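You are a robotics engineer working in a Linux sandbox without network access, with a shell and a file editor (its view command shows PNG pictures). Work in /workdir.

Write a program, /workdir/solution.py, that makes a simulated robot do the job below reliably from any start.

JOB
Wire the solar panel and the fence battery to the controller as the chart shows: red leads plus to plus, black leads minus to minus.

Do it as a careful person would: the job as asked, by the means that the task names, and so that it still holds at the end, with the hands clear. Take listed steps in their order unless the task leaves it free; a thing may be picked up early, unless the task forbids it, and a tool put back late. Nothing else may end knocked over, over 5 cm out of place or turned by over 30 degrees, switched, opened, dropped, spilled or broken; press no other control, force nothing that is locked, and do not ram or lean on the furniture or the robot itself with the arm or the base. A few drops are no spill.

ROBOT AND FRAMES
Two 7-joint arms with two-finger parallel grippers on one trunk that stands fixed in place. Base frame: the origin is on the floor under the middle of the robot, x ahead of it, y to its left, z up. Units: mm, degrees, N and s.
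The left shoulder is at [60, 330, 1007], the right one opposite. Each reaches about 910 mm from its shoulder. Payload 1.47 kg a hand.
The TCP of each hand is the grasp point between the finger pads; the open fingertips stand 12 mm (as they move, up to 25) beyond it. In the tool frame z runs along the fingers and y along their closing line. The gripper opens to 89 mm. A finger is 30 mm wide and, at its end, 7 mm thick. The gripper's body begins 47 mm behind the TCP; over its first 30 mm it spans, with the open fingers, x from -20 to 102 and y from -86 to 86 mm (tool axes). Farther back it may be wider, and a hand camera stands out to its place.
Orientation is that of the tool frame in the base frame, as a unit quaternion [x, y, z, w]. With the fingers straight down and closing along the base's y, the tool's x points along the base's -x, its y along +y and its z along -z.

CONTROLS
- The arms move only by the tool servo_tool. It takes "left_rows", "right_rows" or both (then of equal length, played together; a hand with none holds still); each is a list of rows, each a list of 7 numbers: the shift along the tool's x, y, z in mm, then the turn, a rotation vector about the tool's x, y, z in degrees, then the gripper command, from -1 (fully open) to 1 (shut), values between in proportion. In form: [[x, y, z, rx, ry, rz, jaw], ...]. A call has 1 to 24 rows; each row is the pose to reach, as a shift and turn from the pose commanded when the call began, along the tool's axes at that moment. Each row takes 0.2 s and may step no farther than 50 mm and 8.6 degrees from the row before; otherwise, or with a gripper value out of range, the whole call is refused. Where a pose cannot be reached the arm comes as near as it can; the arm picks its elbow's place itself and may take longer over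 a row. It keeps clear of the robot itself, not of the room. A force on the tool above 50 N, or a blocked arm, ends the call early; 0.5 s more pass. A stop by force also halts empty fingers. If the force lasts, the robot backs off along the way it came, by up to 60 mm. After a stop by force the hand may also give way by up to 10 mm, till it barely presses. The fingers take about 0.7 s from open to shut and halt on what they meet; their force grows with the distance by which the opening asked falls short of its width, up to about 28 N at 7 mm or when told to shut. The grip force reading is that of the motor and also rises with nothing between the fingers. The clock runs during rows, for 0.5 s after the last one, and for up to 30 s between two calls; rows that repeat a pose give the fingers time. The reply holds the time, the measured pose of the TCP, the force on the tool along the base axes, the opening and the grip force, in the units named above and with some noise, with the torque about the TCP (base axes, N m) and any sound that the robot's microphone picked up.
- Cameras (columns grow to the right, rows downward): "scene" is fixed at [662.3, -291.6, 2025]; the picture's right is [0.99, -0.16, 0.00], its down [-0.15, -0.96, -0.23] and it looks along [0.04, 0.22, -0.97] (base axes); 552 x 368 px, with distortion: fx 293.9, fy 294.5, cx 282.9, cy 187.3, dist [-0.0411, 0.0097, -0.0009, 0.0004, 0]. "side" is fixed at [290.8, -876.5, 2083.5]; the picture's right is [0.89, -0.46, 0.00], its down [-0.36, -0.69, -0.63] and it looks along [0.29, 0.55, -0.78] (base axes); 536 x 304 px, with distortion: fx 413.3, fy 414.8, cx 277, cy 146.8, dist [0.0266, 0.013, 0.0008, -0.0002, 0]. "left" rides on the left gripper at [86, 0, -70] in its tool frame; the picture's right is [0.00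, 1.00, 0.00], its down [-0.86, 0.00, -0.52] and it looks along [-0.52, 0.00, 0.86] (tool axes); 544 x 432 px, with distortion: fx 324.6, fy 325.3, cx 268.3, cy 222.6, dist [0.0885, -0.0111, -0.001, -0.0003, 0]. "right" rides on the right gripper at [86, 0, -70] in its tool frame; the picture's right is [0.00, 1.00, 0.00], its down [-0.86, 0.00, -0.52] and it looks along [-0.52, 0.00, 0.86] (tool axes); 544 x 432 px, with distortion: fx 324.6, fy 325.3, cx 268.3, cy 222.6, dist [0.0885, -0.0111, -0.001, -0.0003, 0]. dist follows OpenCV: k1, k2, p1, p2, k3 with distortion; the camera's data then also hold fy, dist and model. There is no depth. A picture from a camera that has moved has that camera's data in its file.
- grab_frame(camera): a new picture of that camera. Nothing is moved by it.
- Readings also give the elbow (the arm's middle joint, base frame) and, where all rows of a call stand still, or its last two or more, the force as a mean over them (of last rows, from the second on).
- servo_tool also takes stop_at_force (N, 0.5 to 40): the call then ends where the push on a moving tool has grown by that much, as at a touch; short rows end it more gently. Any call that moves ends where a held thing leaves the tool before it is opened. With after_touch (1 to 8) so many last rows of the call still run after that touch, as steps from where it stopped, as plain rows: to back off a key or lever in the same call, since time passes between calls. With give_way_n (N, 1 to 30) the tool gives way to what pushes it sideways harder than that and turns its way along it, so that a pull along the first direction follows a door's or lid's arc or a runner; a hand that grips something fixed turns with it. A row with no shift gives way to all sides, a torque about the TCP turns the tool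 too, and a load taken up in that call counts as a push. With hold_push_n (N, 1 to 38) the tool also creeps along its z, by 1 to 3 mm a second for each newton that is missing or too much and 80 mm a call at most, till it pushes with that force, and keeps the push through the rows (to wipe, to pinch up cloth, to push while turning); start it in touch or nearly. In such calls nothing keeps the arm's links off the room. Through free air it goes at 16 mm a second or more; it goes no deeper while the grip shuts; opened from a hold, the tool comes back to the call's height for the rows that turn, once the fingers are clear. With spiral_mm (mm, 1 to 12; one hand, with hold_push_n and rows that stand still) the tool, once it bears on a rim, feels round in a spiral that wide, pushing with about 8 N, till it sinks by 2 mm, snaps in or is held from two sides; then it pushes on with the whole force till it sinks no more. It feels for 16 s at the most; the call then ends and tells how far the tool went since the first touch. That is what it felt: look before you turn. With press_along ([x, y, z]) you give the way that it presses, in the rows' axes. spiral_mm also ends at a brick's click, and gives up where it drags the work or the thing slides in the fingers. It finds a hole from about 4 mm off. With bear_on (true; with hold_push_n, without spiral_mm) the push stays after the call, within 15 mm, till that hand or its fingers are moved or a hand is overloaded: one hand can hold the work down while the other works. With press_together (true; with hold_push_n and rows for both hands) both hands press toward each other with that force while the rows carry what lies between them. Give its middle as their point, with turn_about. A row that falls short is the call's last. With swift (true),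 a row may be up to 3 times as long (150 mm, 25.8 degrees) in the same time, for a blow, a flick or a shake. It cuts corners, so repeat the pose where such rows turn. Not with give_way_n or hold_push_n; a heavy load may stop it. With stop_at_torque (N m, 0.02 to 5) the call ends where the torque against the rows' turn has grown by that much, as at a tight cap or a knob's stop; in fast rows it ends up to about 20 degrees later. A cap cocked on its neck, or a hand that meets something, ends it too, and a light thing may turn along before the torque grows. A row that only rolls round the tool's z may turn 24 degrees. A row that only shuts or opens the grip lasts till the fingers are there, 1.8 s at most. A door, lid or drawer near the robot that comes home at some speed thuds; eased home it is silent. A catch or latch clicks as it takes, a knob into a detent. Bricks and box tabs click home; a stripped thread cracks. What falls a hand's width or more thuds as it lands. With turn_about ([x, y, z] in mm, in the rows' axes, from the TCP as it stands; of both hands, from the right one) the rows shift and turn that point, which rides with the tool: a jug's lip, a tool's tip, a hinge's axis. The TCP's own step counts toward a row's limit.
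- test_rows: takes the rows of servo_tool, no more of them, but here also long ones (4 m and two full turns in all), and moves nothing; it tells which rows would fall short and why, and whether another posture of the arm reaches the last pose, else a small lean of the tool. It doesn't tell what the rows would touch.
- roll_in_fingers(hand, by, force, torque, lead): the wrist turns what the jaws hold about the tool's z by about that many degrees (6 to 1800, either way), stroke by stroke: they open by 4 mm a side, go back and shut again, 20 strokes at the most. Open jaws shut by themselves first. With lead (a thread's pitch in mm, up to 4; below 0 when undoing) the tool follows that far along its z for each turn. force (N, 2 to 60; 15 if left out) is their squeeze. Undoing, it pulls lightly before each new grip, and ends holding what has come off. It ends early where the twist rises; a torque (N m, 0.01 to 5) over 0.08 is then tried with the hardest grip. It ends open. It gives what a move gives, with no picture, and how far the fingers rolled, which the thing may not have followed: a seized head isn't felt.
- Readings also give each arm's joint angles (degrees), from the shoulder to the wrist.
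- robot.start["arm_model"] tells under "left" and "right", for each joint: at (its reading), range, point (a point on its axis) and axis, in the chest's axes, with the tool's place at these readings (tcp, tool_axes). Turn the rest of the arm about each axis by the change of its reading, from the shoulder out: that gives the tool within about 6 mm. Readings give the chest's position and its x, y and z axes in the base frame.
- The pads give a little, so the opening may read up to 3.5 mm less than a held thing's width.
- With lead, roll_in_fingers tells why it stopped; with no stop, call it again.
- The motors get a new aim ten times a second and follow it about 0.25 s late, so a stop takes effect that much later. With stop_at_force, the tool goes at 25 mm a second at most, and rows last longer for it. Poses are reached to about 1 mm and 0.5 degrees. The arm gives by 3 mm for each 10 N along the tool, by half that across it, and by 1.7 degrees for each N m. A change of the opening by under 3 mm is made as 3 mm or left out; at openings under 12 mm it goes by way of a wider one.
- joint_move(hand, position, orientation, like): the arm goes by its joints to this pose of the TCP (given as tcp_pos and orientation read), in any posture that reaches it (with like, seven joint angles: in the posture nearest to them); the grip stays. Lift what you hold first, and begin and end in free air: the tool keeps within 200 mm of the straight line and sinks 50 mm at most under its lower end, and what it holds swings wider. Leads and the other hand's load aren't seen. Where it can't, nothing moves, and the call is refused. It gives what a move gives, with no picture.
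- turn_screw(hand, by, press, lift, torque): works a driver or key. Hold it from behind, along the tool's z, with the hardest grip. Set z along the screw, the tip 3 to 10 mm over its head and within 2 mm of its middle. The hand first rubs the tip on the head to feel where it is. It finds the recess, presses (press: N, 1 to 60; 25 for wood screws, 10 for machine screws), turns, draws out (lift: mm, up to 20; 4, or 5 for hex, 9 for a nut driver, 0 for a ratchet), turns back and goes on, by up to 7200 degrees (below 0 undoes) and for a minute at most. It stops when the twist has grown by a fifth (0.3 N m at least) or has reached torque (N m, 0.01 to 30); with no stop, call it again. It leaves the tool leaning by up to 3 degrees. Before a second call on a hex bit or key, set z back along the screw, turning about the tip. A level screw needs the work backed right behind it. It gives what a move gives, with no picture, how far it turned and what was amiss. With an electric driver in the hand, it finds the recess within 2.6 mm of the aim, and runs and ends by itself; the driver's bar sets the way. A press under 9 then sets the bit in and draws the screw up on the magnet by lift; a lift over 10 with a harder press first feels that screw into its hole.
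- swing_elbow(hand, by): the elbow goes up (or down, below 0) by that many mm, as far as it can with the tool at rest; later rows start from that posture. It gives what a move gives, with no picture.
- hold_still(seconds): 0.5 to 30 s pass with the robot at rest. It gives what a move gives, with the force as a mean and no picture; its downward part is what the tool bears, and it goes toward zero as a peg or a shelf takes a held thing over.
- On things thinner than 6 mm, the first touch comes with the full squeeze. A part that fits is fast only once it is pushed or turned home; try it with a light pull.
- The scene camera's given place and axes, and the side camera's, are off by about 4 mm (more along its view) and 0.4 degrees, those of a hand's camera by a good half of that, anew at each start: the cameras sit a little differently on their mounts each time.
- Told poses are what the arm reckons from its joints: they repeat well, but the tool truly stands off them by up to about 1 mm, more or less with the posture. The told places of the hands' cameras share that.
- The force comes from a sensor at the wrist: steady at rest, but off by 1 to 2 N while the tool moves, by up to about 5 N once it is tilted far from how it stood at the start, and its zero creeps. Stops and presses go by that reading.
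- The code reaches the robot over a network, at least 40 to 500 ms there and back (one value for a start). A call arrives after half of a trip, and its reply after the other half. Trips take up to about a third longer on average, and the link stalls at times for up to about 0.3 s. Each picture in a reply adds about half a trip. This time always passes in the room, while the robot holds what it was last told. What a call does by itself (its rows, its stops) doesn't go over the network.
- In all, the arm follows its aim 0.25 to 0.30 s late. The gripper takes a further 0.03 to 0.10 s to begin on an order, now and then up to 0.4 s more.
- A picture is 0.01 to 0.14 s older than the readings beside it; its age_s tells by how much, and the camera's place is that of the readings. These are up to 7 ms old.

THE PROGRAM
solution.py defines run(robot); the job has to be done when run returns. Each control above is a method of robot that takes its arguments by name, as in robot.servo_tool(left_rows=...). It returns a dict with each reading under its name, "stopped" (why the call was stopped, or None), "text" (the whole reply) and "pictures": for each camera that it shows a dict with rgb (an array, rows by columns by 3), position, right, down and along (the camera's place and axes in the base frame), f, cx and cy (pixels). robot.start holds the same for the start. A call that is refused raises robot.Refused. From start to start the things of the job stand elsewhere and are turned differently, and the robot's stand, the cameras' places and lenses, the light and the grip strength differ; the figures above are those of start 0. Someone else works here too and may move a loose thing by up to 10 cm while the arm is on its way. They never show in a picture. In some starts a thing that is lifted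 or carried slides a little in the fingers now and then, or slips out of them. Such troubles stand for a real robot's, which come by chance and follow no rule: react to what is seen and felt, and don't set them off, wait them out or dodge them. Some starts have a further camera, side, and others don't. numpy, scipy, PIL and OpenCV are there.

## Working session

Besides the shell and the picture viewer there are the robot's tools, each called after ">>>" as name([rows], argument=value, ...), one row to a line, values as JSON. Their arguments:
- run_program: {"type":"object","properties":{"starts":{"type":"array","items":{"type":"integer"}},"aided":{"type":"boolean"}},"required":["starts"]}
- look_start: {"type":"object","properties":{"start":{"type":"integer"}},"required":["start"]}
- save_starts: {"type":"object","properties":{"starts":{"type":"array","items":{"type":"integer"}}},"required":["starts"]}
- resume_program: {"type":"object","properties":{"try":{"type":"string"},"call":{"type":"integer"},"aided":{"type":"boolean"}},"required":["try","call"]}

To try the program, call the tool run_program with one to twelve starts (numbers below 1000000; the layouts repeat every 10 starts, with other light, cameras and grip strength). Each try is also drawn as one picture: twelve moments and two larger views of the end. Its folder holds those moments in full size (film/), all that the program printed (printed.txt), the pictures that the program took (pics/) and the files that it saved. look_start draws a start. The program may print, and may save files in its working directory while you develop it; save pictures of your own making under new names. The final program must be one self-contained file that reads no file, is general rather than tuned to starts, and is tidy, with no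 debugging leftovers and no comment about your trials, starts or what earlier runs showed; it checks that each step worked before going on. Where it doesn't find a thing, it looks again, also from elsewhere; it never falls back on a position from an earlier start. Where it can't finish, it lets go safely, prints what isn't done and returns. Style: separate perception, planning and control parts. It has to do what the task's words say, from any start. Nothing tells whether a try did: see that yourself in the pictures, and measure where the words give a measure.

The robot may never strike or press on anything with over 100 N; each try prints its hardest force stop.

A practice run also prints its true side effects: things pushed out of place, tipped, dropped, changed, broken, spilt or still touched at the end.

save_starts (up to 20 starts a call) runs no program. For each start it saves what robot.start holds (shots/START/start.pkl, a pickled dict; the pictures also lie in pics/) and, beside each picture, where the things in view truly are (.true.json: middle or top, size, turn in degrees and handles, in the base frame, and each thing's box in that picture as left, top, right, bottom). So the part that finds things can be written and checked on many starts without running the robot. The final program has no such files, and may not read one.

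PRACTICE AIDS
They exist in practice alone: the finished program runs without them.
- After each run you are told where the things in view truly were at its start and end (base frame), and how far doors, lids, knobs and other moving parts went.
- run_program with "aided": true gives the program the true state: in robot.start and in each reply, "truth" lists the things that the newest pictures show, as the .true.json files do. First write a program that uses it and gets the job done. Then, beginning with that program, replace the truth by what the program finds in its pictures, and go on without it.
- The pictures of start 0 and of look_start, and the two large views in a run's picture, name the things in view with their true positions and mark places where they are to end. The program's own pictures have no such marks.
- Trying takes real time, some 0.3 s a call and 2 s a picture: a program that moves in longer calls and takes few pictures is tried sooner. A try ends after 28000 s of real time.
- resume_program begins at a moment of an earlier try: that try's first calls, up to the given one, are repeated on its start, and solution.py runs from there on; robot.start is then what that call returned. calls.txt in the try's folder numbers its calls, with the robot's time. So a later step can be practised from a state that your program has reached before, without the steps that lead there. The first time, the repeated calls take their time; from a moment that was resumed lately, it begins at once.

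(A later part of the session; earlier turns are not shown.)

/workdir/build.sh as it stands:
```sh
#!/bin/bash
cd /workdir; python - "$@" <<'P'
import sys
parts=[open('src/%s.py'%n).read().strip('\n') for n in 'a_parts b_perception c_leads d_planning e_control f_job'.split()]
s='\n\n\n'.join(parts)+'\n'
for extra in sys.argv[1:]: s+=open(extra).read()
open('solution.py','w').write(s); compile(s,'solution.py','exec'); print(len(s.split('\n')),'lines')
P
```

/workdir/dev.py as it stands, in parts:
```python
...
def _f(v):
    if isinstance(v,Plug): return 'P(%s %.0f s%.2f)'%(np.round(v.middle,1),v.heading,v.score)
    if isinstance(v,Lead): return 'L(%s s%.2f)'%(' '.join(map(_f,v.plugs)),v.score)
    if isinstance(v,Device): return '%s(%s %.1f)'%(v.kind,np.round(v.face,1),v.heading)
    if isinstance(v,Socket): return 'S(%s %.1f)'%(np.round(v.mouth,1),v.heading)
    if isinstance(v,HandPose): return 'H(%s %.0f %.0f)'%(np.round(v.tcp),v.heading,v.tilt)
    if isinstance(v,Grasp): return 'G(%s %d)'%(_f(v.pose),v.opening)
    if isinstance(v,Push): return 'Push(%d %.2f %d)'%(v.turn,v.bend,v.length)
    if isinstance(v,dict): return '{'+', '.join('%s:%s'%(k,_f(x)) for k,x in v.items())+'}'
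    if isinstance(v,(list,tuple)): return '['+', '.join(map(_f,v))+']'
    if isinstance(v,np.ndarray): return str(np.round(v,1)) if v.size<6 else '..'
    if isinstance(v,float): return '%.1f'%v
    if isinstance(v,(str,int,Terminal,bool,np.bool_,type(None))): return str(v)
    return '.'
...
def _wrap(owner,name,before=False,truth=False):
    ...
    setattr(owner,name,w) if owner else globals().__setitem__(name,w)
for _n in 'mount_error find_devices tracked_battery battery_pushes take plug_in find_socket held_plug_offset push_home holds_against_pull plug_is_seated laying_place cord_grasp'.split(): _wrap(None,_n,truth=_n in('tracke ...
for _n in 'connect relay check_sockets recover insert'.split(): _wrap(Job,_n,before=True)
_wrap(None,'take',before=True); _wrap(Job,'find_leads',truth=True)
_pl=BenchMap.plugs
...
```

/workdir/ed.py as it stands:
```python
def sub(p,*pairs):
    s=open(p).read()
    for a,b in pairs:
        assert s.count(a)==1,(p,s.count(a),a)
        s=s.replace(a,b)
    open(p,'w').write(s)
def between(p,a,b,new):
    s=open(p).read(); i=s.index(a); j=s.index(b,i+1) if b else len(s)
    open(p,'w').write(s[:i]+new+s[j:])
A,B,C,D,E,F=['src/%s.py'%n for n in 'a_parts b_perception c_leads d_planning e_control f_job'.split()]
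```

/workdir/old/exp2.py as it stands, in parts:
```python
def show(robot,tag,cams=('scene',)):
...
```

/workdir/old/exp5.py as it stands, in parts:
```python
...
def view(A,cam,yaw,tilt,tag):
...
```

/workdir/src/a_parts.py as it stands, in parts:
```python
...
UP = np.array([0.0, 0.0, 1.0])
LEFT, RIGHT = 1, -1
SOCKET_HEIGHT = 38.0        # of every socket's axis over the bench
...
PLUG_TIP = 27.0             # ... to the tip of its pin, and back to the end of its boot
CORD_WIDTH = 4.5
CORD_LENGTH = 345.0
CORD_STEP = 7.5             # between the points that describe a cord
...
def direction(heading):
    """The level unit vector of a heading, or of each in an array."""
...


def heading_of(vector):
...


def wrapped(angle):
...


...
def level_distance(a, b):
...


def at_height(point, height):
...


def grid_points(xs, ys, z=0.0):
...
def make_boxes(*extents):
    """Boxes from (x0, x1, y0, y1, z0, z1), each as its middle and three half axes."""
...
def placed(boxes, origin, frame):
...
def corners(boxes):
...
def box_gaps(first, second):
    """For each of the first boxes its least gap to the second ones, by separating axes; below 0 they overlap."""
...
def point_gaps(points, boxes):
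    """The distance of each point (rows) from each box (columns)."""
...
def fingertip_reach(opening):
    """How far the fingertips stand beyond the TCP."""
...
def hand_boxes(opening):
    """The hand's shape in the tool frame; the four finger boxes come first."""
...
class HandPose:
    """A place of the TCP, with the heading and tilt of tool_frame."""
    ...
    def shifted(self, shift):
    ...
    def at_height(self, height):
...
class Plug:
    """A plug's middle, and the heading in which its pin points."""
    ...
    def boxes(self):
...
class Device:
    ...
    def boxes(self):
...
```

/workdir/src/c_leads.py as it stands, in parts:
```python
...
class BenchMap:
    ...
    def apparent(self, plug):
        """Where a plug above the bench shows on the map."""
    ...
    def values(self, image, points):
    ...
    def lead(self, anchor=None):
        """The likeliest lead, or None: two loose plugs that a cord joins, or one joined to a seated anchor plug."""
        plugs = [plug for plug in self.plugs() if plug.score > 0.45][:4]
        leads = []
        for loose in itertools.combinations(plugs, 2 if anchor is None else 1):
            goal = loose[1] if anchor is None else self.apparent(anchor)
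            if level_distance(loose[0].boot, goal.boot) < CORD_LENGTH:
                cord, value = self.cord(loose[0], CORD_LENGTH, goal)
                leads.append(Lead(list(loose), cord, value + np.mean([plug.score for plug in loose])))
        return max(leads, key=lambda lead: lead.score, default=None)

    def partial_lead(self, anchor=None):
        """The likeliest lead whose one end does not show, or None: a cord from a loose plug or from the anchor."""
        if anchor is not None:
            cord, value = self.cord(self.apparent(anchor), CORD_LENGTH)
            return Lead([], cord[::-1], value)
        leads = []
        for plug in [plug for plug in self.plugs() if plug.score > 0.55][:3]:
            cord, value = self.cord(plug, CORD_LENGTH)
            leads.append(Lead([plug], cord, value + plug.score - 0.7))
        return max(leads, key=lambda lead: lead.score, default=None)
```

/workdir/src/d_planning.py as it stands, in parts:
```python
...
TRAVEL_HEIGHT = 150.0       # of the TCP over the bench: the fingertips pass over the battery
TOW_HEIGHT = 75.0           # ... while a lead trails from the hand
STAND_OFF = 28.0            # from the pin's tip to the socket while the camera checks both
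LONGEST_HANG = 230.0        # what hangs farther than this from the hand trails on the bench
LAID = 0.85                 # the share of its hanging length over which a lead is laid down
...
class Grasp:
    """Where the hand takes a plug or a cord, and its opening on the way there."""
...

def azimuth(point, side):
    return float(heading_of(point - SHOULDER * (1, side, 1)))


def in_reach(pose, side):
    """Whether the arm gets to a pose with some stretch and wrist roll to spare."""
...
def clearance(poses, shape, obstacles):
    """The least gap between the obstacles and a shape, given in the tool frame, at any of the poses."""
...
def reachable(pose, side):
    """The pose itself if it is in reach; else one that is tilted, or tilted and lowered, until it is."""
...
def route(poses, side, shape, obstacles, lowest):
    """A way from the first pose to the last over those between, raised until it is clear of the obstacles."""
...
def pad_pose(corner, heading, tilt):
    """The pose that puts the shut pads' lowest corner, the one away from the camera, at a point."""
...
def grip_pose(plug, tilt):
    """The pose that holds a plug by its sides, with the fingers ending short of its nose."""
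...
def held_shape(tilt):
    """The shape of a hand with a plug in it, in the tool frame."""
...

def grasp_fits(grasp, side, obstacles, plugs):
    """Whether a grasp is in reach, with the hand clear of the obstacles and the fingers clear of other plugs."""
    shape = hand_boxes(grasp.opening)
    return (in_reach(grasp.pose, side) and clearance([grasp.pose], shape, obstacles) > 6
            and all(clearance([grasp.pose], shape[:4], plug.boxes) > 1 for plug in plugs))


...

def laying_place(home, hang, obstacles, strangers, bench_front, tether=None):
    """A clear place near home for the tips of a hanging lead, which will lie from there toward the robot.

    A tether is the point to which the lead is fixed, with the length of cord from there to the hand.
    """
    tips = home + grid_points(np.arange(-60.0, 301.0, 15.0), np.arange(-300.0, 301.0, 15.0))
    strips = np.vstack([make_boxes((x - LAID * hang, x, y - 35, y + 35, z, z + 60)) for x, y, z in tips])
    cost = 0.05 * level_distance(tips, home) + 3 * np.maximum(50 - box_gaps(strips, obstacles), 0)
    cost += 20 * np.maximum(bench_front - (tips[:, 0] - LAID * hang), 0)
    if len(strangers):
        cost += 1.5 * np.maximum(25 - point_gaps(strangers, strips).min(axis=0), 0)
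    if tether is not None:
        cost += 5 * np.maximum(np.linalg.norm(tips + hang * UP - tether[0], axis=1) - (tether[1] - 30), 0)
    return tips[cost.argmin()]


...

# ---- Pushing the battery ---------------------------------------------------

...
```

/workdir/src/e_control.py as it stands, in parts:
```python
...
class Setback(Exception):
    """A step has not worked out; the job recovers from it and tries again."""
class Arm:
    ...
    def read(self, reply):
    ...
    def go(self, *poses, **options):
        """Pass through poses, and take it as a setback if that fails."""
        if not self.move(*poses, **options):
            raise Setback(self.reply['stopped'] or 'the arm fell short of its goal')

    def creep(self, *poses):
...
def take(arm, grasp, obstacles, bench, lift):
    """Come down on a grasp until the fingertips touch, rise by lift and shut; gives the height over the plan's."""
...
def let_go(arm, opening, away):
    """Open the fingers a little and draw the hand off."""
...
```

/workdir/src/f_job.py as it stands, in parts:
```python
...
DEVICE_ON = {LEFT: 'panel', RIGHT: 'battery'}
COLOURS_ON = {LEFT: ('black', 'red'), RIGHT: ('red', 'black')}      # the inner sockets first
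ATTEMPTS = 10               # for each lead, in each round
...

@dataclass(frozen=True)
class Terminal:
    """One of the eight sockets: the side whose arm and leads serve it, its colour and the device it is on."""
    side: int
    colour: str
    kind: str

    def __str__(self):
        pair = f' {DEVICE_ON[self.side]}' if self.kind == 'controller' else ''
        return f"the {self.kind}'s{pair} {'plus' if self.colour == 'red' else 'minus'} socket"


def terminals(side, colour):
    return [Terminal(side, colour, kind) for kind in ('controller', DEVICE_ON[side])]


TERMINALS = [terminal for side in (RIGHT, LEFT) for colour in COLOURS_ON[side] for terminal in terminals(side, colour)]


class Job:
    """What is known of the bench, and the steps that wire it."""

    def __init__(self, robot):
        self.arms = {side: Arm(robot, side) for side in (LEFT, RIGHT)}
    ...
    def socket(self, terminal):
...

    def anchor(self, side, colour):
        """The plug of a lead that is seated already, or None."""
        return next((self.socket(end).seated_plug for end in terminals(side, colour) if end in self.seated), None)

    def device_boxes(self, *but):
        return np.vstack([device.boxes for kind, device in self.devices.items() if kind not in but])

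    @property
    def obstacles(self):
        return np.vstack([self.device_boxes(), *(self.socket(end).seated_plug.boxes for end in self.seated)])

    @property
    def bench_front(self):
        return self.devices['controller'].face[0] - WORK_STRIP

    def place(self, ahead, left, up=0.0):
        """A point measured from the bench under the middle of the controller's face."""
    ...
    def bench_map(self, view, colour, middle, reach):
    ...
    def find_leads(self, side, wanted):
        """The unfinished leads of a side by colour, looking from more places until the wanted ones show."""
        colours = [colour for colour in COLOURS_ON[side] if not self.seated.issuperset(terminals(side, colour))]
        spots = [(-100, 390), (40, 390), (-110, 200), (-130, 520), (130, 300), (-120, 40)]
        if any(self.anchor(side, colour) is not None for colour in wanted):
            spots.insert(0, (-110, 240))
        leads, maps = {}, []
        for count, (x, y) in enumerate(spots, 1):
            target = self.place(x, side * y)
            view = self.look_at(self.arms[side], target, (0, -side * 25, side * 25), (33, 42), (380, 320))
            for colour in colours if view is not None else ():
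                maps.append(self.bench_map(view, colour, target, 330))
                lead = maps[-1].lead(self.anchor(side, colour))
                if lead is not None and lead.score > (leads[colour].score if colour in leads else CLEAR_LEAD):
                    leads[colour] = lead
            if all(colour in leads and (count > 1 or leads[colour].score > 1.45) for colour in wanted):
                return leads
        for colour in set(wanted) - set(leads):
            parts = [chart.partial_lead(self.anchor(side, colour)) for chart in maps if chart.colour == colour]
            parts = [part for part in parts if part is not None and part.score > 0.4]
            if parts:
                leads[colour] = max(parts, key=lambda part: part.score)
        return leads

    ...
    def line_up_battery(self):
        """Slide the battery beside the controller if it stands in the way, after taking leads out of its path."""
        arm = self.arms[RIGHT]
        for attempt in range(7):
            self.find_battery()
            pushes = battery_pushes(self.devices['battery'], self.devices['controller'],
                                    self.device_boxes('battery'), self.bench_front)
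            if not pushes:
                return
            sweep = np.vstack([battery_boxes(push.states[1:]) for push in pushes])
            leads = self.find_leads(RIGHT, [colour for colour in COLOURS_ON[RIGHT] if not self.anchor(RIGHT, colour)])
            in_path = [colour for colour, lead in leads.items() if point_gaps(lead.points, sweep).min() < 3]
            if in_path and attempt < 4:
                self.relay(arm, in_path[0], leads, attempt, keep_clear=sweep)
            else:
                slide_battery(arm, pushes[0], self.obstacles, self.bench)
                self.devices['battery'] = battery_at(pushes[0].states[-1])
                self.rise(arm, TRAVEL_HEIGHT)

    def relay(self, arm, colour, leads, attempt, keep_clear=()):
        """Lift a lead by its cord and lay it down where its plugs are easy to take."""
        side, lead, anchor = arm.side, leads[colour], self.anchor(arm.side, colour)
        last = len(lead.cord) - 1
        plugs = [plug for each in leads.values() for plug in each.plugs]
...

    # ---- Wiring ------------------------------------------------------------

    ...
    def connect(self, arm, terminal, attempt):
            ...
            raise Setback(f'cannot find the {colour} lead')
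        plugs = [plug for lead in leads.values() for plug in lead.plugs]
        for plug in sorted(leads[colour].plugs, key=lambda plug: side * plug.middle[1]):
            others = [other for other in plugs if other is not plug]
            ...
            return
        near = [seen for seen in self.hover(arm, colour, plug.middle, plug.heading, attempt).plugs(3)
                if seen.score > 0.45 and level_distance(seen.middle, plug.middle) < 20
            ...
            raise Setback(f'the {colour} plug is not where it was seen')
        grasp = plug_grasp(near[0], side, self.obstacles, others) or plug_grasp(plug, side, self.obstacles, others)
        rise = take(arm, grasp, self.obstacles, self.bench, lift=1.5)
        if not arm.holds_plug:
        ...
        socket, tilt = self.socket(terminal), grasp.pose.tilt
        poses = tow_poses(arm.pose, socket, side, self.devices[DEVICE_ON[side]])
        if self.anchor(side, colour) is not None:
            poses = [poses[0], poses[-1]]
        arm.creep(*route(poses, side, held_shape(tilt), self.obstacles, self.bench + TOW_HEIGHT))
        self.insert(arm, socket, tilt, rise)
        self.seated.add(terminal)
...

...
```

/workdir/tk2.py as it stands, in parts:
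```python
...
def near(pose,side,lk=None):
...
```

```bash
cd /workdir && cat > /tmp/e3.py <<'E'
exec(open('ed.py').read())
between(A,'@dataclass\nclass Lead:','@dataclass\nclass Socket:','''@dataclass
class Lead:
    """A lead's loose plugs, its cord as a row of points from the first one, and the seated plug it ends in, if any."""
    plugs: list
    cord: np.ndarray
    score: float = 0.0
    anchor: Plug = None

    @property
    def points(self):
        tips = [plug.middle + k * direction(plug.heading) for plug in self.plugs for k in (-12, 8, 24)]
        return np.vstack([self.cord, *tips])


''')
sub(C,("leads.append(Lead(list(loose), cord, value + np.mean([plug.score for plug in loose])))","leads.append(Lead(list(loose), cord, value + np.mean([plug.score for plug in loose]), anchor))"),
("return Lead([], cord[::-1], value)","return Lead([], cord[::-1], value, anchor)"),
("""    def partial_lead(self""","""    def seated_lead(self, first, second):
        \"\"\"The lead between two seated plugs, its cord rising to them from the bench.\"\"\"
        cord, value = self.cord(self.apparent(first), CORD_LENGTH, self.apparent(second))
        from_end = CORD_STEP * np.minimum(np.arange(len(cord)), np.arange(len(cord))[::-1])
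        heights = (SOCKET_HEIGHT - CORD_WIDTH / 2) * np.clip(1.2 - from_end / 100, 0, 1)
        to_camera = self.view.position - cord
        return Lead([], cord + to_camera * (heights / to_camera[:, 2])[:, None], value + 1, second)

    def partial_lead(self"""))
between(D,'def grasp_fits(','def laying_place(','''def grasp_fits(grasp, side, clutter):
    """Whether a grasp is in reach, with the hand clear of the obstacles and nothing else at or between the fingers."""
    shape, tip = hand_boxes(grasp.opening), fingertip_reach(0)
    jaws = make_boxes((-15, 15, -grasp.opening / 2, grasp.opening / 2, tip - 45, tip))
    return (in_reach(grasp.pose, side) and clearance([grasp.pose], shape, clutter.obstacles) > 6
            and np.all(point_gaps(clutter.cords, placed(jaws, grasp.pose.tcp, grasp.pose.frame)) > CORD_WIDTH)
            and all(clearance([grasp.pose], np.vstack([shape[:4], jaws]), plug.boxes) > 1 for plug in clutter.plugs))


def plug_grasp(plug, side, clutter):
    """A grasp in which a lying plug can be put into a socket, or None."""
    grasps = (Grasp(grip_pose(plug, tilt), opening) for opening in (36, 24) for tilt in (20, 30, 42, 10))
    return next((grasp for grasp in grasps if grasp_fits(grasp, side, clutter)), None)


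def handles(lead):
    """The places by which a lead can be moved, the best first: its middle, or just behind its one loose plug."""
    cord, last, free = lead.cord, len(lead.cord) - 1, lead.anchor is None
    ends = (cord[0] + cord[-1]) / 2 if free else cord[0]
    ranked = []
    for k in range(3, last - 2):
        hang = min(CORD_STEP * (max(k, last - k) if free else k) + 2 * PLUG_TIP, LONGEST_HANG)
        ranked.append((abs(k - (last // 2 if free else 5)), Handle(
            cord[k], heading_of(cord[k + 1] - cord[k - 1]), heading_of(ends - cord[k]),
            hang if free or k <= last // 4 else 30.0, CORD_STEP * (last - k))))
    for plug in lead.plugs:
        ranked.append((last if free else 5, Handle(plug.middle, plug.heading, plug.heading,
                                                   LONGEST_HANG if free else 20.0, CORD_LENGTH, plug)))
    return [handle for _, handle in sorted(ranked, key=lambda pair: pair[0])]


def handle_grasp(handle, side, clutter, bench):
    """Any grasp on a handle, or None. A plug may be taken askew, since it is only to be laid down elsewhere."""
    skews, length = ((0, 25, -25), 0) if handle.plug is None else ((0, 20, -20, 40, -40, 60, -60), 2 * PLUG_TIP)
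    headings = sorted(wrapped(handle.heading + np.array([0.0, 180.0])), key=abs)
    for skew, tilt, heading in itertools.product(skews, (20, 5, 35, 48), headings):
        corner = at_height(handle.point - 4 * direction(heading + skew), bench + 1.5)
        grasp = Grasp(pad_pose(corner, heading + skew, tilt), 26 + 0.8 * length * abs(np.sin(np.radians(skew))))
        if grasp_fits(grasp, side, clutter.without(handle.plug)):
            return grasp
    return None


# ---- Carrying leads --------------------------------------------------------

def socket_view_pose(socket):
    """The pose from which the camera sees both the held plug and the socket before it."""
    middle = socket.mouth - (STAND_OFF + PLUG_TIP) * direction(socket.heading) + 12 * UP
    return grip_pose(Plug(middle, socket.heading), 42)


def tow_poses(start, socket, side, device, bench):
    """The poses that take a lead's first plug round a device to a socket.

    They run high, so that the other plug trails closely and is left in the open, not drawn against the device.
    """
    goal = socket_view_pose(socket)
    outline_points = corners(device.boxes).reshape(-1, 3)
    front, outer = outline_points[:, 0].min(), (side * outline_points[:, 1]).max()
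    lane, inner = min(goal.tcp[0] + 10, front - 45), side * socket.mouth[1] + 165
    wide = max(side * start.tcp[1] - 30, outer + 70, inner + 150)
    aside = [HandPose(np.array([start.tcp[0], side * wide, 0]), start.heading, start.tilt)]
    high = [HandPose(np.array([lane, side * y, bench + TOW_HEIGHT]), -side * 35.0, start.tilt) for y in (wide, inner)]
    behind = start.tcp[0] > front and side * start.tcp[1] < outer + 30
    return [start, *(reachable(pose, side) for pose in aside * bool(behind) + high), goal]


''')
between(D,'def laying_place(','# ---- Pushing the battery','''def laying_place(home, handle, anchor, clutter, bench_front):
    """A clear place near home for the tips of a lead that hangs from a handle and will lie toward the robot."""
    tips = home + grid_points(np.arange(-60.0, 301.0, 15.0), np.arange(-300.0, 301.0, 15.0))
    strips = np.vstack([make_boxes((x - LAID * handle.hang, x, y - 35, y + 35, z, z + 60)) for x, y, z in tips])
    cost = 0.05 * level_distance(tips, home) + 3 * np.maximum(50 - box_gaps(strips, clutter.obstacles), 0)
    cost += 20 * np.maximum(bench_front - (tips[:, 0] - LAID * handle.hang), 0)
    cost += 1.5 * np.maximum(25 - point_gaps(clutter.cords, strips).min(axis=0, initial=25), 0)
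    if anchor is not None:
        cost += 5 * np.maximum(np.linalg.norm(tips + handle.hang * UP - anchor.boot, axis=1) - handle.slack + 30, 0)
    return tips[cost.argmin()]


def laying_poses(tip, handle, grasp, side):
    """The poses that set a hanging lead down tips first, pointing ahead, and lay it toward the robot."""
    heading = float(np.clip(wrapped(grasp.pose.heading - handle.pointing), -95, 95))
    return [reachable(pad_pose(tip + np.array([-back, 0, up]) * handle.hang + 8 * UP, heading, grasp.pose.tilt), side)
            for back, up in ((0, 1), (0.15, 0.85), (0.55, 0.55), (LAID, 0))]


''')
sub(D,("TOW_HEIGHT = 75.0           # ... while a lead trails from the hand\n","CARRY_HEIGHT = 75.0         # ... with a plug whose lead is seated at its other end\nTOW_HEIGHT = 290.0          # ... with a plug whose lead trails\n"),
('''def azimuth(point''','''@dataclass
class Handle:
    """A place on a cord, or a plug, by which a lead can be moved."""
    point: np.ndarray
    heading: float          # of the cord or the plug
    pointing: float         # toward the lead's loose tips
    hang: float             # how far the hand lifts it
    slack: float            # the length of cord from here to the lead's far end
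    plug: Plug = None


@dataclass
class Clutter:
    """What a grasp on a lead has to miss: boxes that stand firm, loose plugs, and points along the other lead."""
    obstacles: np.ndarray
    plugs: list
    cords: np.ndarray

    def without(self, plug):
        return Clutter(self.obstacles, [other for other in self.plugs if other is not plug], self.cords)


def azimuth(point'''))
sub(E,("raise Setback(self.reply['stopped'] or 'the arm fell short of its goal')","raise Setback('the hand met something' if self.reply['stopped'] else 'the arm fell short of its goal')"))
sub(F,("""        \"\"\"The unfinished leads of a side by colour, looking from more places until the wanted ones show.\"\"\"
        colours = [colour for colour in COLOURS_ON[side] if not self.seated.issuperset(terminals(side, colour))]
""","""        \"\"\"The leads of a side by colour, looking from more places until the wanted ones show.\"\"\"
"""),
("""            for colour in colours if view is not None else ():
                maps.append(self.bench_map(view, colour, target, 330))
                lead = maps[-1].lead(self.anchor(side, colour))
""","""            for colour in COLOURS_ON[side] if view is not None else ():
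                maps.append(self.bench_map(view, colour, target, 330))
                seated = self.seated_plugs(side, colour)
                lead = maps[-1].seated_lead(*seated) if len(seated) == 2 else maps[-1].lead(*seated)
"""),
("if any(self.anchor(side, colour) is not None for colour in wanted):","if any(self.seated_plugs(side, colour) for colour in wanted):"),
("chart.partial_lead(self.anchor(side, colour))","chart.partial_lead(*self.seated_plugs(side, colour))"),
("if not self.anchor(RIGHT, colour)])","if not self.seated_plugs(RIGHT, colour)])"),
("""            leads = self.find_leads(RIGHT, [colour for colour in COLOURS_ON[RIGHT] if not self.seated_plugs(RIGHT, colour)])
            in_path = [colour for colour, lead in leads.items() if point_gaps(lead.points, sweep).min() < 3]
            if in_path and attempt < 4:
                self.relay(arm, in_path[0], leads, attempt, keep_clear=sweep)
""","""            loose = [colour for colour in COLOURS_ON[RIGHT] if not self.seated_plugs(RIGHT, colour)]
            leads = self.find_leads(RIGHT, loose)
            in_path = [colour for colour in loose if colour in leads and point_gaps(leads[colour].points, sweep).min() < 3]
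            if in_path and attempt < 4:
                self.relay(arm, in_path[0], leads[in_path[0]], self.clutter(leads, in_path[0]), sweep)
"""),
)
between(F,'    def anchor(self','    def device_boxes','''    def seated_plugs(self, side, colour):
        return [self.socket(end).seated_plug for end in terminals(side, colour) if end in self.seated]

''')
sub(F,("""    @property
    def bench_front""","""    def clutter(self, leads, colour):
        others = [lead.points for other, lead in leads.items() if other != colour]
        return Clutter(self.obstacles, [plug for lead in leads.values() for plug in lead.plugs],
                       np.vstack([np.zeros((0, 3)), *others]))

    @property
    def bench_front"""))
between(F,'    def relay(self','    # ---- Wiring','''    def relay(self, arm, colour, lead, clutter, *keep_clear):
        """Lift a lead and lay it down where its plugs are easy to take, and clear of some further boxes."""
        side = arm.side
        for handle in handles(lead):
            grasp = handle.point[0] > self.bench_front and handle_grasp(handle, side, clutter, self.bench)
            if grasp:
                break
        else:
            raise Setback(f'the {colour} lead cannot be reached')
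        home = at_height(self.socket(terminals(side, colour)[1]).mouth, self.bench) + (-45, side * 60, 0)
        avoided = Clutter(np.vstack([clutter.obstacles, *keep_clear]), clutter.plugs, clutter.cords)
        laying = laying_poses(laying_place(home, handle, lead.anchor, avoided, self.bench_front), handle, grasp, side)
        take(arm, grasp, self.obstacles, self.bench, lift=0.8)
        if not 0.8 < arm.opening < (2 * CORD_WIDTH - 2 if handle.plug is None else grasp.opening):
            raise Setback(f'the fingers missed the {colour} lead')
        lifted = reachable(arm.pose.shifted(min(handle.hang, 110) * UP), side)
        arm.creep(lifted, *route([lifted, laying[0]], side, hand_boxes(arm.opening), self.obstacles,
                                 self.bench + handle.hang + 35), *laying[1:])
        let_go(arm, arm.opening + 20, 40 * UP)

''')
between(F,"        plugs = [plug for lead in leads.values() for plug in lead.plugs]\n        for plug in sorted","        near = [seen","""        lead, clutter = leads[colour], self.clutter(leads if attempt < ATTEMPTS - 2 else {colour: leads[colour]}, colour)
        for plug in sorted(lead.plugs, key=lambda plug: side * plug.middle[1]):
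            grasp = plug.middle[0] > self.bench_front and plug_grasp(plug, side, clutter.without(plug))
            if grasp:
                break
        else:
            self.relay(arm, colour, lead, clutter)
            return
""")
sub(F,("        grasp = plug_grasp(near[0], side, self.obstacles, others) or plug_grasp(plug, side, self.obstacles, others)\n",
"        grasp = plug_grasp(near[0], side, clutter.without(plug)) or grasp\n"),
("""        poses = tow_poses(arm.pose, socket, side, self.devices[DEVICE_ON[side]])
        if self.anchor(side, colour) is not None:
            poses = [poses[0], poses[-1]]
        arm.creep(*route(poses, side, held_shape(tilt), self.obstacles, self.bench + TOW_HEIGHT))
""","""        poses = [arm.pose, socket_view_pose(socket)]
        if lead.anchor is None:
            poses = tow_poses(arm.pose, socket, side, self.devices[DEVICE_ON[side]], self.bench)
        arm.creep(*route(poses, side, held_shape(tilt), self.obstacles, self.bench + CARRY_HEIGHT))
"""))
sub('dev.py',("laying_place cord_grasp'","laying_place'"),("    if isinstance(v,Push):","    if isinstance(v,Handle): return 'Handle(%s hang %d %s)'%(np.round(v.point),v.hang,'plug' if v.plug else 'cord')\n    if isinstance(v,Push):"),
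("_wrap(None,'take',before=True);","_wrap(None,'take',before=True); _wrap(None,'laying_poses',before=True);"))
E
python /tmp/e3.py && ./build.sh dev.py && grep -n "anchor" src/f_job.py
```

```text
1568 lines
203:        laying = laying_poses(laying_place(home, handle, lead.anchor, avoided, self.bench_front), handle, grasp, side)
256:        if lead.anchor is None:
```

>>> run_program(starts=[0,8], aided=true)

```text
start 0: the program ran to its end; ended at 618 s after 330 calls; force stops 0; side effects: none; picture: runs/020_start0/film.png
truly, at the start (base frame, mm): red lead middle [551.0, 420.0, 743.0]; red plug middle [646.0, 479.0, 747.0], turned -73.0 degrees; red plug middle [662.0, 427.0, 747.0], turned -73.0 degrees; black lead middle [586.0, 305.0, 743.0]; black plug middle [670.0, 377.0, 747.0], turned -63.0 degrees; black plug middle [695.0, 329.0, 747.0], turned -63.0 degrees; red lead middle [568.0, -335.0, 743.0]; red plug middle [676.0, -307.0, 747.0], turned -89.0 degrees; red plug middle [677.0, -361.0, 747.0], turned -89.0 degrees; black lead middle [718.0, -381.0, 743.0]; black plug middle [784.0, -286.0, 747.0], turned -69.0 degrees; black plug middle [803.0, -336.0, 747.0], turned -69.0 degrees; fence battery middle [653.0, -105.0, 793.0], turned -68.0 degrees
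truly, at the end (base frame, mm): red lead middle [551.0, 420.0, 743.0]; red plug middle [646.0, 479.0, 747.0], turned -73.0 degrees; red plug middle [662.0, 427.0, 747.0], turned -73.0 degrees; black lead middle [586.0, 305.0, 743.0]; black plug middle [670.0, 377.0, 747.0], turned -63.0 degrees; black plug middle [695.0, 329.0, 747.0], turned -63.0 degrees; red lead middle [577.0, -73.0, 758.0]; red plug middle [687.0, 10.0, 778.0], turned -90.0 degrees; red plug middle [664.0, -165.0, 778.0], turned -86.0 degrees; black lead middle [581.0, -112.0, 785.0]; black plug middle [669.0, -210.0, 778.0], turned 95.0 degrees; black plug middle [687.0, -35.0, 778.0], turned -159.0 degrees
Setback at the controller's battery minus socket: the plug does not go home
Setback at the controller's panel minus socket: the black plug is not where it was seen
Setback at the controller's panel minus socket: the black plug is not where it was seen
Setback at the controller's panel minus socket: the black plug is not where it was seen
Setback at the controller's panel minus socket: the black plug is not where it was seen
too many setbacks
time 618.3 calls 330

start 8: the program ran to its end; ended at 655 s after 311 calls; force stops 0; side effects: none; picture: runs/020_start8/film.png
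truly, at the start (base frame, mm): red lead middle [651.0, 501.0, 743.0]; red plug middle [745.0, 562.0, 747.0], turned -71.0 degrees; red plug middle [762.0, 510.0, 747.0], turned -71.0 degrees; black lead middle [625.0, 432.0, 769.0]; black plug middle [728.0, 388.0, 749.0], turned 158.0 degrees; black plug middle [688.0, 356.0, 747.0], turned -165.0 degrees; red lead middle [660.0, -294.0, 743.0]; red plug middle [772.0, -291.0, 747.0], turned -102.0 degrees; red plug middle [760.0, -343.0, 747.0], turned -102.0 degrees; black lead middle [603.0, -421.0, 743.0]; black plug middle [714.0, -424.0, 747.0], turned -106.0 degrees; black plug middle [700.0, -476.0, 747.0], turned -106.0 degrees; fence battery middle [699.0, -171.0, 793.0], turned -117.0 degrees
truly, at the end (base frame, mm): red lead middle [583.0, 190.0, 763.0]; red plug middle [687.0, 265.0, 778.0], turned -90.0 degrees; red plug middle [686.0, 115.0, 778.0], turned -90.0 degrees; black lead middle [585.0, 149.0, 761.0]; black plug middle [687.0, 220.0, 778.0], turned -90.0 degrees; black plug middle [687.0, 70.0, 778.0], turned -79.0 degrees; red lead middle [588.0, -70.0, 771.0]; red plug middle [679.0, -152.0, 778.0], turned 124.0 degrees; red plug middle [686.0, 10.0, 778.0], turned -90.0 degrees; black lead middle [577.0, -109.0, 763.0]; black plug middle [687.0, -35.0, 778.0], turned -90.0 degrees; black plug middle [673.0, -197.0, 778.0], turned -98.0 degrees
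Done: all eight plugs are seated.
time 654.6 calls 311
```

```bash
cd /workdir && python tr.py 20:0 14 330 260 | grep -E '!!|> (connect|relay|laying)|battery_pushes = \[P|find_leads =|hover \[|plug_in|held_plug' | sed -E 's/r\[646, 479, 747\]\/17 r\[662, 427, 747\]\/17 b\[670, 377, 747\]\/27 b\[695, 329, 747\]\/27//' | cut -c1-250 | head -60
```

```text
 17 28s battery_pushes = [Push(-90 0.00 100), Push(0 -0.30 40)] 
 20 31s find_leads = {red:L(P([ 676.5 -360.3 749.2] 0 s1.15) P([ 675.7 -306.9 749.2] 2 s1.13) s2.07), black:L(P([ 800.3 -335.7 749.2] 24 s0.84) P([ 781.5 -285.9 749.2] 23 s0.82) s1.47)} | r[646, 479, 747]/17 r[662, 427, 747]/17 b[670, 377, 747]/27 b[
 36 61s battery_pushes = [Push(0 -0.45 40)] 
 39 64s find_leads = {red:L(P([ 674.7 -307.1 749.2] 0 s1.15) P([ 676.5 -360.3 749.2] 0 s1.15) s2.09), black:L(P([ 800.3 -336.1 749.2] 19 s0.85) P([ 782.1 -285.7 749.2] 20 s0.80) s1.46)} | r[646, 479, 747]/17 r[662, 427, 747]/17 b[670, 377, 747]/27 b[
 49 84s > connect the controller's battery plus socket 0
 51 86s find_leads = {red:L(P([ 676.1 -360.7 749.2] 0 s1.18) P([ 674.3 -307.5 749.2] 0 s1.16) s2.11), black:L(P([ 799.7 -336.3 749.2] 22 s0.87) P([ 781.5 -286.7 749.2] 22 s0.79) s1.47)} | r[646, 479, 747]/17 r[662, 427, 747]/17 b[670, 377, 747]/27 b[
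 54 90s hover [P([ 676.3 -359.9 749.2] 0 s1.25), P([ 675.5 -306.9 749.2] 0 s1.21)] |  r[676, -307, 747]/1 r[677, -361, 747]/1 b[784, -286, 747]/21 b[803, -336, 747]/21 BAT[727, -182
 63 133s held_plug_offset = [ 2. -1. 0.] 
 75 154s plug_in = True 
 82 164s > connect the battery's plus socket 1
 84 166s find_leads = {red:L(P([ 609.1 -200.3 749.2] -62 s1.20) s2.04), black:L(P([ 798.7 -333.3 749.2] 22 s0.80) P([ 780.9 -283.9 749.2] 20 s0.77) s1.45)} |  r[687, 11, 777]/0~92 r
 88 171s hover [P([ 608.9 -201.9 749.2] -62 s1.26), P([ 576.3 -156.9 749.2] 136 s0.41)] |  r[687, 11, 777]/0~92 r[610, -202, 747]/-61 b[784, -286, 747]/21 b[803, -336, 747]/21 BAT[7
 96 190s held_plug_offset = [ 3. -0.5 0. ] 
 107 208s plug_in = True 
 114 216s > connect the controller's battery minus socket 0
 116 218s find_leads = {red:L( s1.51), black:L(P([ 800.1 -335.7 749.2] 22 s0.87) P([ 781.3 -286.1 749.2] 22 s0.79) s1.50)} |  r[687, 10, 778]/0~91 r[664, -165, 778]/5 b[784, -286, 7
 122 226s hover [P([ 784.5 -284.7 749.2] 23 s0.80), P([ 803.1 -335.3 749.2] 20 s0.76)] |  r[687, 10, 778]/0~91 r[664, -165, 778]/5 b[784, -286, 747]/21 b[803, -336, 747]/21 BAT[727,
 131 269s held_plug_offset = [ 1.5 -0.5 0. ] 
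 147 299s plug_in = False 
 150 303s held_plug_offset = [ 1. -1. 0.] 
 166 336s plug_in = False 
 168 340s !! Setback at the controller's battery minus socket: the plug does not go home
 184 360s > connect the controller's battery minus socket 1
 192 370s find_leads = {red:L( s1.93), black:L(P([ 608.5 -201.5 749.2] -55 s0.75) P([618.3 -31.9 749.2] 22 s0.75) s1.38)} |  r[687, 10, 778]/0~91 r[664, -165, 778]/5 b[609, -204, 75
 198 377s hover [P([618.3 -29.3 749.2] 21 s0.65), P([551.1 -49.3 749.2] -174 s0.55)] |  r[687, 10, 778]/0~91 r[664, -165, 778]/5 b[609, -204, 750]/-144~100 b[618, -31, 747]/-113 BAT
 208 428s held_plug_offset = [-0.5 -1. 0. ] 
 222 453s plug_in = False 
 225 457s held_plug_offset = [ 0. -0.5 0. ] 
 237 478s plug_in = True 
 244 488s > connect the battery's minus socket 2
 249 494s find_leads = {red:L( s1.92), black:L(P([ 616.9 -192.1 749.2] -26 s0.76) s1.39)} |  r[687, 10, 778]/0~91 r[664, -165, 778]/5 b[617, -194, 749]/155~95 b[687, -35, 777]/-72~9
 254 500s hover [P([ 614.7 -194.1 749.2] -26 s0.73), P([ 557.3 -148.9 749.2] 128 s0.56)] |  r[687, 10, 778]/0~91 r[664, -165, 778]/5 b[617, -194, 749]/155~95 b[687, -35, 777]/-72~92
 262 518s held_plug_offset = [ 3.5 -0.5 0. ] 
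 272 535s plug_in = True 
 284 552s > connect the controller's panel minus socket 0
 289 558s find_leads = {black:L(P([671.3 377.5 749.2] 26 s0.83) P([694.1 329.1 749.2] 26 s0.72) s1.40), red:L(P([663.3 427.5 749.2] 16 s1.11) P([647.7 478.5 749.2] 16 s1.10) s2.02)} | r[646, 479, 747]/17 r[662, 427, 747]/17 b[670, 377, 747]/27 b[695,
 293 565s hover [P([673.1 375.9 749.2] 26 s0.86), P([652.7 364.7 749.2] -157 s0.57)] |  r[687, 10, 778]/0~91 r[664, -165, 778]/4~91 b[669, -210, 778]/-175 b[687, -35, 778]/-69~91
 293 565s !! Setback at the controller's panel minus socket: the black plug is not where it was seen
 296 569s > connect the controller's panel minus socket 1
 301 575s find_leads = {black:L(P([671.1 377.1 749.2] 26 s0.86) P([695.3 329.3 749.2] 24 s0.64) s1.36), red:L(P([647.9 478.5 749.2] 18 s1.12) P([663.5 427.5 749.2] 18 s1.12) s2.04)} | r[646, 479, 747]/17 r[662, 427, 747]/17 b[670, 377, 747]/27 b[695,
 306 583s hover [P([671.3 376.5 749.2] 28 s0.89), P([655.3 367.3 749.2] -157 s0.63)] |  r[687, 10, 778]/0~91 r[664, -165, 778]/4~91 b[669, -210, 778]/-175 b[687, -35, 778]/-69~91
 306 583s !! Setback at the controller's panel minus socket: the black plug is not where it was seen
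 309 588s > connect the controller's panel minus socket 2
 314 593s find_leads = {black:L(P([671.5 377.1 749.2] 26 s0.83) P([694.9 329.1 749.2] 26 s0.70) s1.37), red:L(P([663.9 427.5 749.2] 18 s1.11) P([648.1 478.5 749.2] 16 s1.08) s2.02)} | r[646, 479, 747]/17 r[662, 427, 747]/17 b[670, 377, 747]/27 b[695,
 317 598s hover [P([672.7 375.1 749.2] 27 s0.83), P([654.7 365.1 749.2] -157 s0.66)] |  r[687, 10, 778]/0~91 r[664, -165, 778]/4~91 b[669, -210, 778]/-175 b[687, -35, 778]/-69~91
 317 598s !! Setback at the controller's panel minus socket: the black plug is not where it was seen
 320 604s > connect the controller's panel minus socket 3
 325 610s find_leads = {black:L(P([671.1 377.3 749.2] 26 s0.83) P([694.1 329.1 749.2] 26 s0.70) s1.35), red:L(P([663.5 427.5 749.2] 16 s1.11) P([647.5 478.5 749.2] 16 s1.08) s2.02)} | r[646, 479, 747]/17 r[662, 427, 747]/17 b[670, 377, 747]/27 b[695,
 329 617s hover [P([672.7 376.3 749.2] 26 s0.80), P([652.9 364.9 749.2] -157 s0.55)] |  r[687, 10, 778]/0~91 r[664, -165, 778]/4~91 b[669, -210, 778]/-175 b[687, -35, 778]/-69~91
 329 617s !! Setback at the controller's panel minus socket: the black plug is not where it was seen
```

View /workdir/runs/020_start0/film.png

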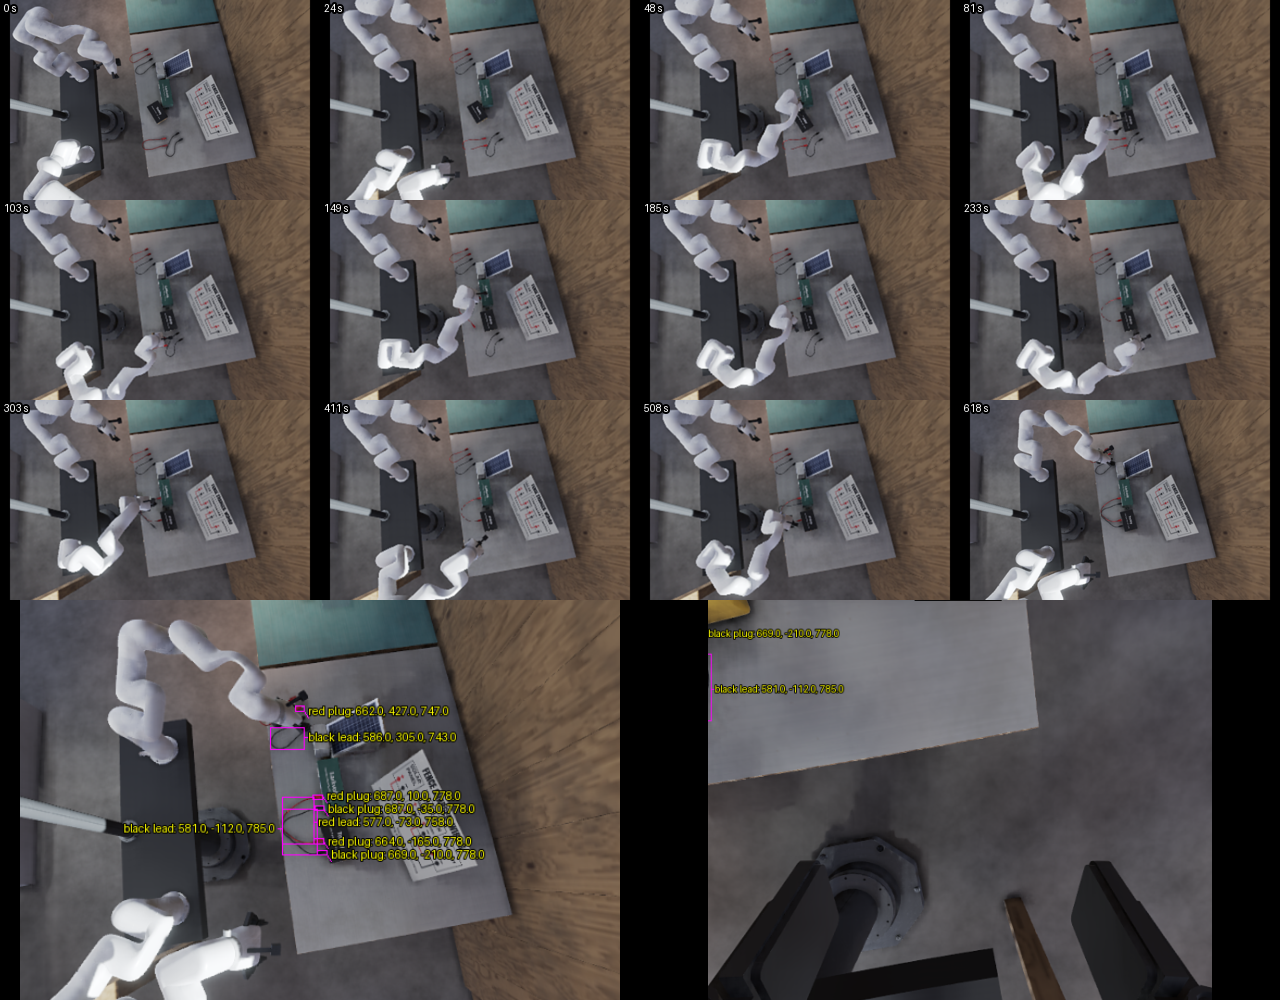

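```bash
cd /workdir && python tr.py 20:0 122 240 150 | grep -vE 'elbow|find_leads|battery|check_s|is_seated' ; python tr.py 20:0 284 310 100 | grep pic
```

```text
 122 226s pic 21 hover H([ 760. -352. 889.] 22 33) q [-56 63 71 92 -66 39 7]
 122 226s hover [P([ 784.5 -284.7 749.2] 23 s0.80), P([ 803.1 -335.3 749.2] 20 s0.76)] | r[646, 479, 747]/17 r[662, 427, 747]/17 b[670, 377, 747]/27 b
 122 226s > take G(H([ 788. -341. 772.] 20 20) 36) 742.1
 123 227s . [ 760.4 -351.6 892.5] f [ 0.1 -0.2 -0.2] w 35.7 
 127 237s . [ 788.8 -340.7 768.1] f [-0.3 -0.1 2.4] w 35.7 
 128 238s . [ 788.7 -340.9 768.7] f [ 0.8 -0.9 3.4] w 13.9 
 128 238s take = -3.6 
 130 269s > insert S([699.8 -37.9 780.2] -0.6) 20 -3.6
 131 269s pic 22 insert H([624. -37. 815.] -1 42) q [ -13 43 50 111 -104 44 106]
 131 269s held_plug_offset = [ 1.5 -0.5 0. ] 
 131 269s find_socket = S([699.8 -35.1 780.2] -0.6) 
 133 274s . [657.6 -34. 800.1] f [ 0. -0.6 -0.3] w 13.9 stopped in row 8 (right hand): the force on the tool changed
 134 276s . [657.7 -33.8 800.1] f [-5.3 -2.1 2.5] w 13.9 
 135 277s . [657.8 -33.7 800.3] f [-9.6 -3.4 3.9] w 13.9 
 136 279s . [658.8 -33.6 801.1] f [-11.9 -3.7 4.4] w 13.9 
 137 281s . [658.9 -33.5 801.3] f [-16.3 -5.3 6.1] w 13.9 
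 137 281s push_home = False 
 138 282s . [658.7 -33.8 801. ] f [-3.9 -0.6 1.8] w 13.9 
 139 286s . [665.3 -34. 802. ] f [-0.3 0.4 -0.8] w 13.9 stopped in row 2 (right hand): it sank and bears again, or i spiral_mm
 140 287s . [665.4 -34. 802.1] f [-5. -1.3 1.1] w 13.9 
 141 289s . [665.5 -33.9 802.3] f [-9.2 -2.1 2.3] w 13.9 
 142 290s . [665.6 -33.7 802.4] f [-14.4 -5. 4. ] w 13.9 
 143 292s . [666. -33.6 802.6] f [-17.7 -6. 5. ] w 13.9 
 144 294s . [666.1 -33.8 802.7] f [-19.7 -5.5 5.2] w 13.9 
 145 296s . [666.3 -33.8 802.9] f [-23.2 -6.4 5.2] w 13.9 
 146 297s . [666.4 -33.8 803. ] f [-27.9 -7.7 6.3] w 13.9 
 146 297s push_home = False 
 146 297s push_home = False 
 147 299s . [666.2 -34.1 802.6] f [-9.4 -1.2 0.7] w 13.9 
 147 299s plug_in = False 
 150 303s pic 23 insert H([624. -34. 816.] -0 42) q [ -10 41 47 110 -102 41 106]
 150 303s held_plug_offset = [ 1. -1. 0.] 
 150 303s find_socket = S([699.4 -35.1 780.2] -0.6) 
 152 308s . [657.5 -32.5 798.6] f [ 0.1 -0.4 -0.4] w 13.9 stopped in row 8 (right hand): the force on the tool changed
 153 309s . [657.4 -32.4 799.1] f [-4.5 -0.9 1.1] w 13.9 
 154 311s . [657.5 -32.1 799. ] f [-8.9 -2.4 2.2] w 13.9 
 155 313s . [657.9 -31.5 798.9] f [-12.6 -3.3 2.5] w 13.9 
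 156 314s . [658.1 -31.1 798.6] f [-16.7 -4.4 3.6] w 13.9 
 156 314s push_home = False 
 157 316s . [657.5 -32.1 798.1] f [-4.5 0. -0.3] w 13.9 
 158 323s . [664.8 -33.9 802.1] f [-0.3 -0.2 -0.6] w 13.9 stopped in row 2 (right hand): it sank and bears again, or i spiral_mm
 159 324s . [664.9 -34. 802.2] f [-5.9 -2.7 1.7] w 13.9 
 160 326s . [665. -34. 802.3] f [-10.3 -3.9 3.2] w 13.9 
 161 328s . [665.2 -33.9 802.5] f [-14.4 -5.2 4.2] w 13.9 
 162 329s . [665.6 -34.1 802.5] f [-18.3 -6.3 5.1] w 13.9 
 163 331s . [665.8 -34.2 802.6] f [-21.5 -6.8 6.1] w 13.9 
 164 333s . [666. -34.2 802.7] f [-23.7 -6.1 5.3] w 13.9 
 165 334s . [666.1 -34.2 802.8] f [-27.6 -7.2 6.7] w 13.9 
 165 334s push_home = False 
 165 334s push_home = False 
 166 336s . [665.8 -34.5 802.4] f [-9.5 -1.2 0.9] w 13.9 
 166 336s plug_in = False 
 168 340s > recover
 171 345s . [600.4 -33.8 773.9] f [ 0.2 -0.4 -0.2] w 25.8 
 173 348s . [599.7 -33.6 892. ] f [-0.3 -0.3 -0.1] w 88.7 
 197 377s . [592.7 -64.8 889.4] f [ 0. -0.7 0.1] w 88.7 
 198 377s pic 30 hover H([593. -65. 889.] 52 33) q [-49 60 81 118 -74 37 15]
 198 377s hover [P([618.3 -29.3 749.2] 21 s0.65), P([551.1 -49.3 749.2] -174 s0.55)] | r[646, 479, 747]/17 r[662, 427, 747]/17 b[670, 377, 747]/27 b[6
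 198 377s > take G(H([604. -35. 772.] 21 20) 36) 742.1
 199 379s . [591.7 -65.2 891.5] f [ 0.1 -0.7 0. ] w 35.7 
 203 390s . [604.2 -35.1 768.2] f [-0.3 -0.6 0.3] w 35.7 stopped in row 13 (right hand): the force on the tool change
 204 391s . [604. -35.2 769.1] f [ 0. -0.5 0. ] w 35.7 
 205 392s . [604.4 -35.4 769.5] f [ 0.1 -0.6 0.5] w 13.9 
 205 392s take = -2.8 
 207 428s > insert S([699.8 -37.9 780.2] -0.6) 20 -2.8
 208 428s pic 31 insert H([624. -38. 814.] -0 42) q [ -24 56 66 112 -112 57 101]
 208 428s held_plug_offset = [-0.5 -1. 0. ] 
 208 428s find_socket = S([699.4 -35.1 780.2] -0.6) 
 210 433s . [658.8 -33.1 800.9] f [-0.3 -0.8 0.1] w 13.9 stopped in row 9 (right hand): the force on the tool changed
 211 434s . [659.6 -33.6 799.3] f [-2.8 -0.1 -2.4] w 13.9 
 212 436s . [659.7 -33.5 799.4] f [-6. -1.2 -1.9] w 13.9 
 213 438s . [662.4 -34. 798.2] f [-4.2 -0.6 -3.1] w 13.9 
 214 439s . [663.3 -34. 798.3] f [-5.8 -0.9 -3.3] w 13.9 
 215 441s . [665.9 -34.1 798.3] f [-5.9 -1.2 -1.7] w 13.9 
 216 443s . [665.9 -33.9 798.3] f [-11.9 -3.9 -0.2] w 13.9 
 217 444s . [666. -33.9 798.4] f [-16.3 -5.1 1. ] w 13.9 
 217 444s push_home = False 
 218 446s . [666.6 -34.1 798.4] f [-19.8 -6.6 1.9] w 13.9 
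 219 448s . [667.1 -34. 798.5] f [-22.8 -7.4 2.3] w 13.9 
 220 449s . [668. -33.7 799.2] f [-23.1 -6.8 2.6] w 13.9 
 221 451s . [668.5 -34. 799.2] f [-26.8 -7.7 3.6] w 13.9 
 221 451s push_home = False 
 222 453s . [668.3 -34.2 798.9] f [-9.2 -0.5 -1.3] w 13.9 
 222 453s plug_in = False 
 225 457s pic 32 insert H([624. -34. 815.] -0 42) q [ -23 55 65 112 -112 56 102]
 225 457s held_plug_offset = [ 0. -0.5 0. ] 
 225 457s find_socket = S([699.4 -35.1 780.2] -0.6) 
 228 463s . [665.6 -34.3 799.1] f [-3.3 -0.5 -2.1] w 13.9 
 229 465s . [665.6 -34.1 799.2] f [-7.2 -2.9 -0.7] w 13.9 
 230 466s . [666.4 -34.2 799.2] f [-11.8 -4.3 0.5] w 13.9 
 231 468s . [667.1 -34.1 799.5] f [-13.7 -4.9 0.8] w 13.9 
 232 470s . [667.8 -34.3 799.5] f [-18. -6.2 2.1] w 13.9 
 233 471s . [668.3 -33.9 799.6] f [-19.9 -6.5 2.7] w 13.9 
 234 473s . [672.6 -34.2 799.8] f [-14.5 -4.1 0.9] w 13.9 heard: snap
 234 473s push_home = True 
 235 475s . [672.4 -34.4 799.5] f [-4.9 0.1 -1.7] w 13.9 
 236 477s . [672.3 -34.5 799.4] f [ 1.6 2.9 -3.8] w 13.9 
 237 478s . [672.3 -34.4 799.5] f [-4.9 0.5 -2.2] w 13.9 
 237 478s holds_against_pull = True 
 237 478s plug_in = True 
 238 479s . [675.5 -35.3 801.6] f [-0.3 -0.6 -0.1] w 24.1 
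 287 554s pic 40 find_leads H([ 552. 428. 1016.] -0 33) q [-107 61 113 131 -72 58 34]
 289 558s pic 41 find_leads H([ 692. 428. 1017.] -0 33) q [-78 57 94 103 -73 57 31]
 293 565s pic 42 hover H([656. 309. 888.] 26 33) q [-62 60 86 116 -98 69 87]
 299 572s pic 43 find_leads H([ 553. 427. 1016.] 0 33) q [-107 61 112 131 -72 58 34]
 301 575s pic 44 find_leads H([ 694. 426. 1017.] 0 33) q [-77 57 94 103 -73 57 31]
 306 583s pic 45 hover H([671. 293. 888.] 54 33) q [-43 57 79 101 -90 85 110]
```

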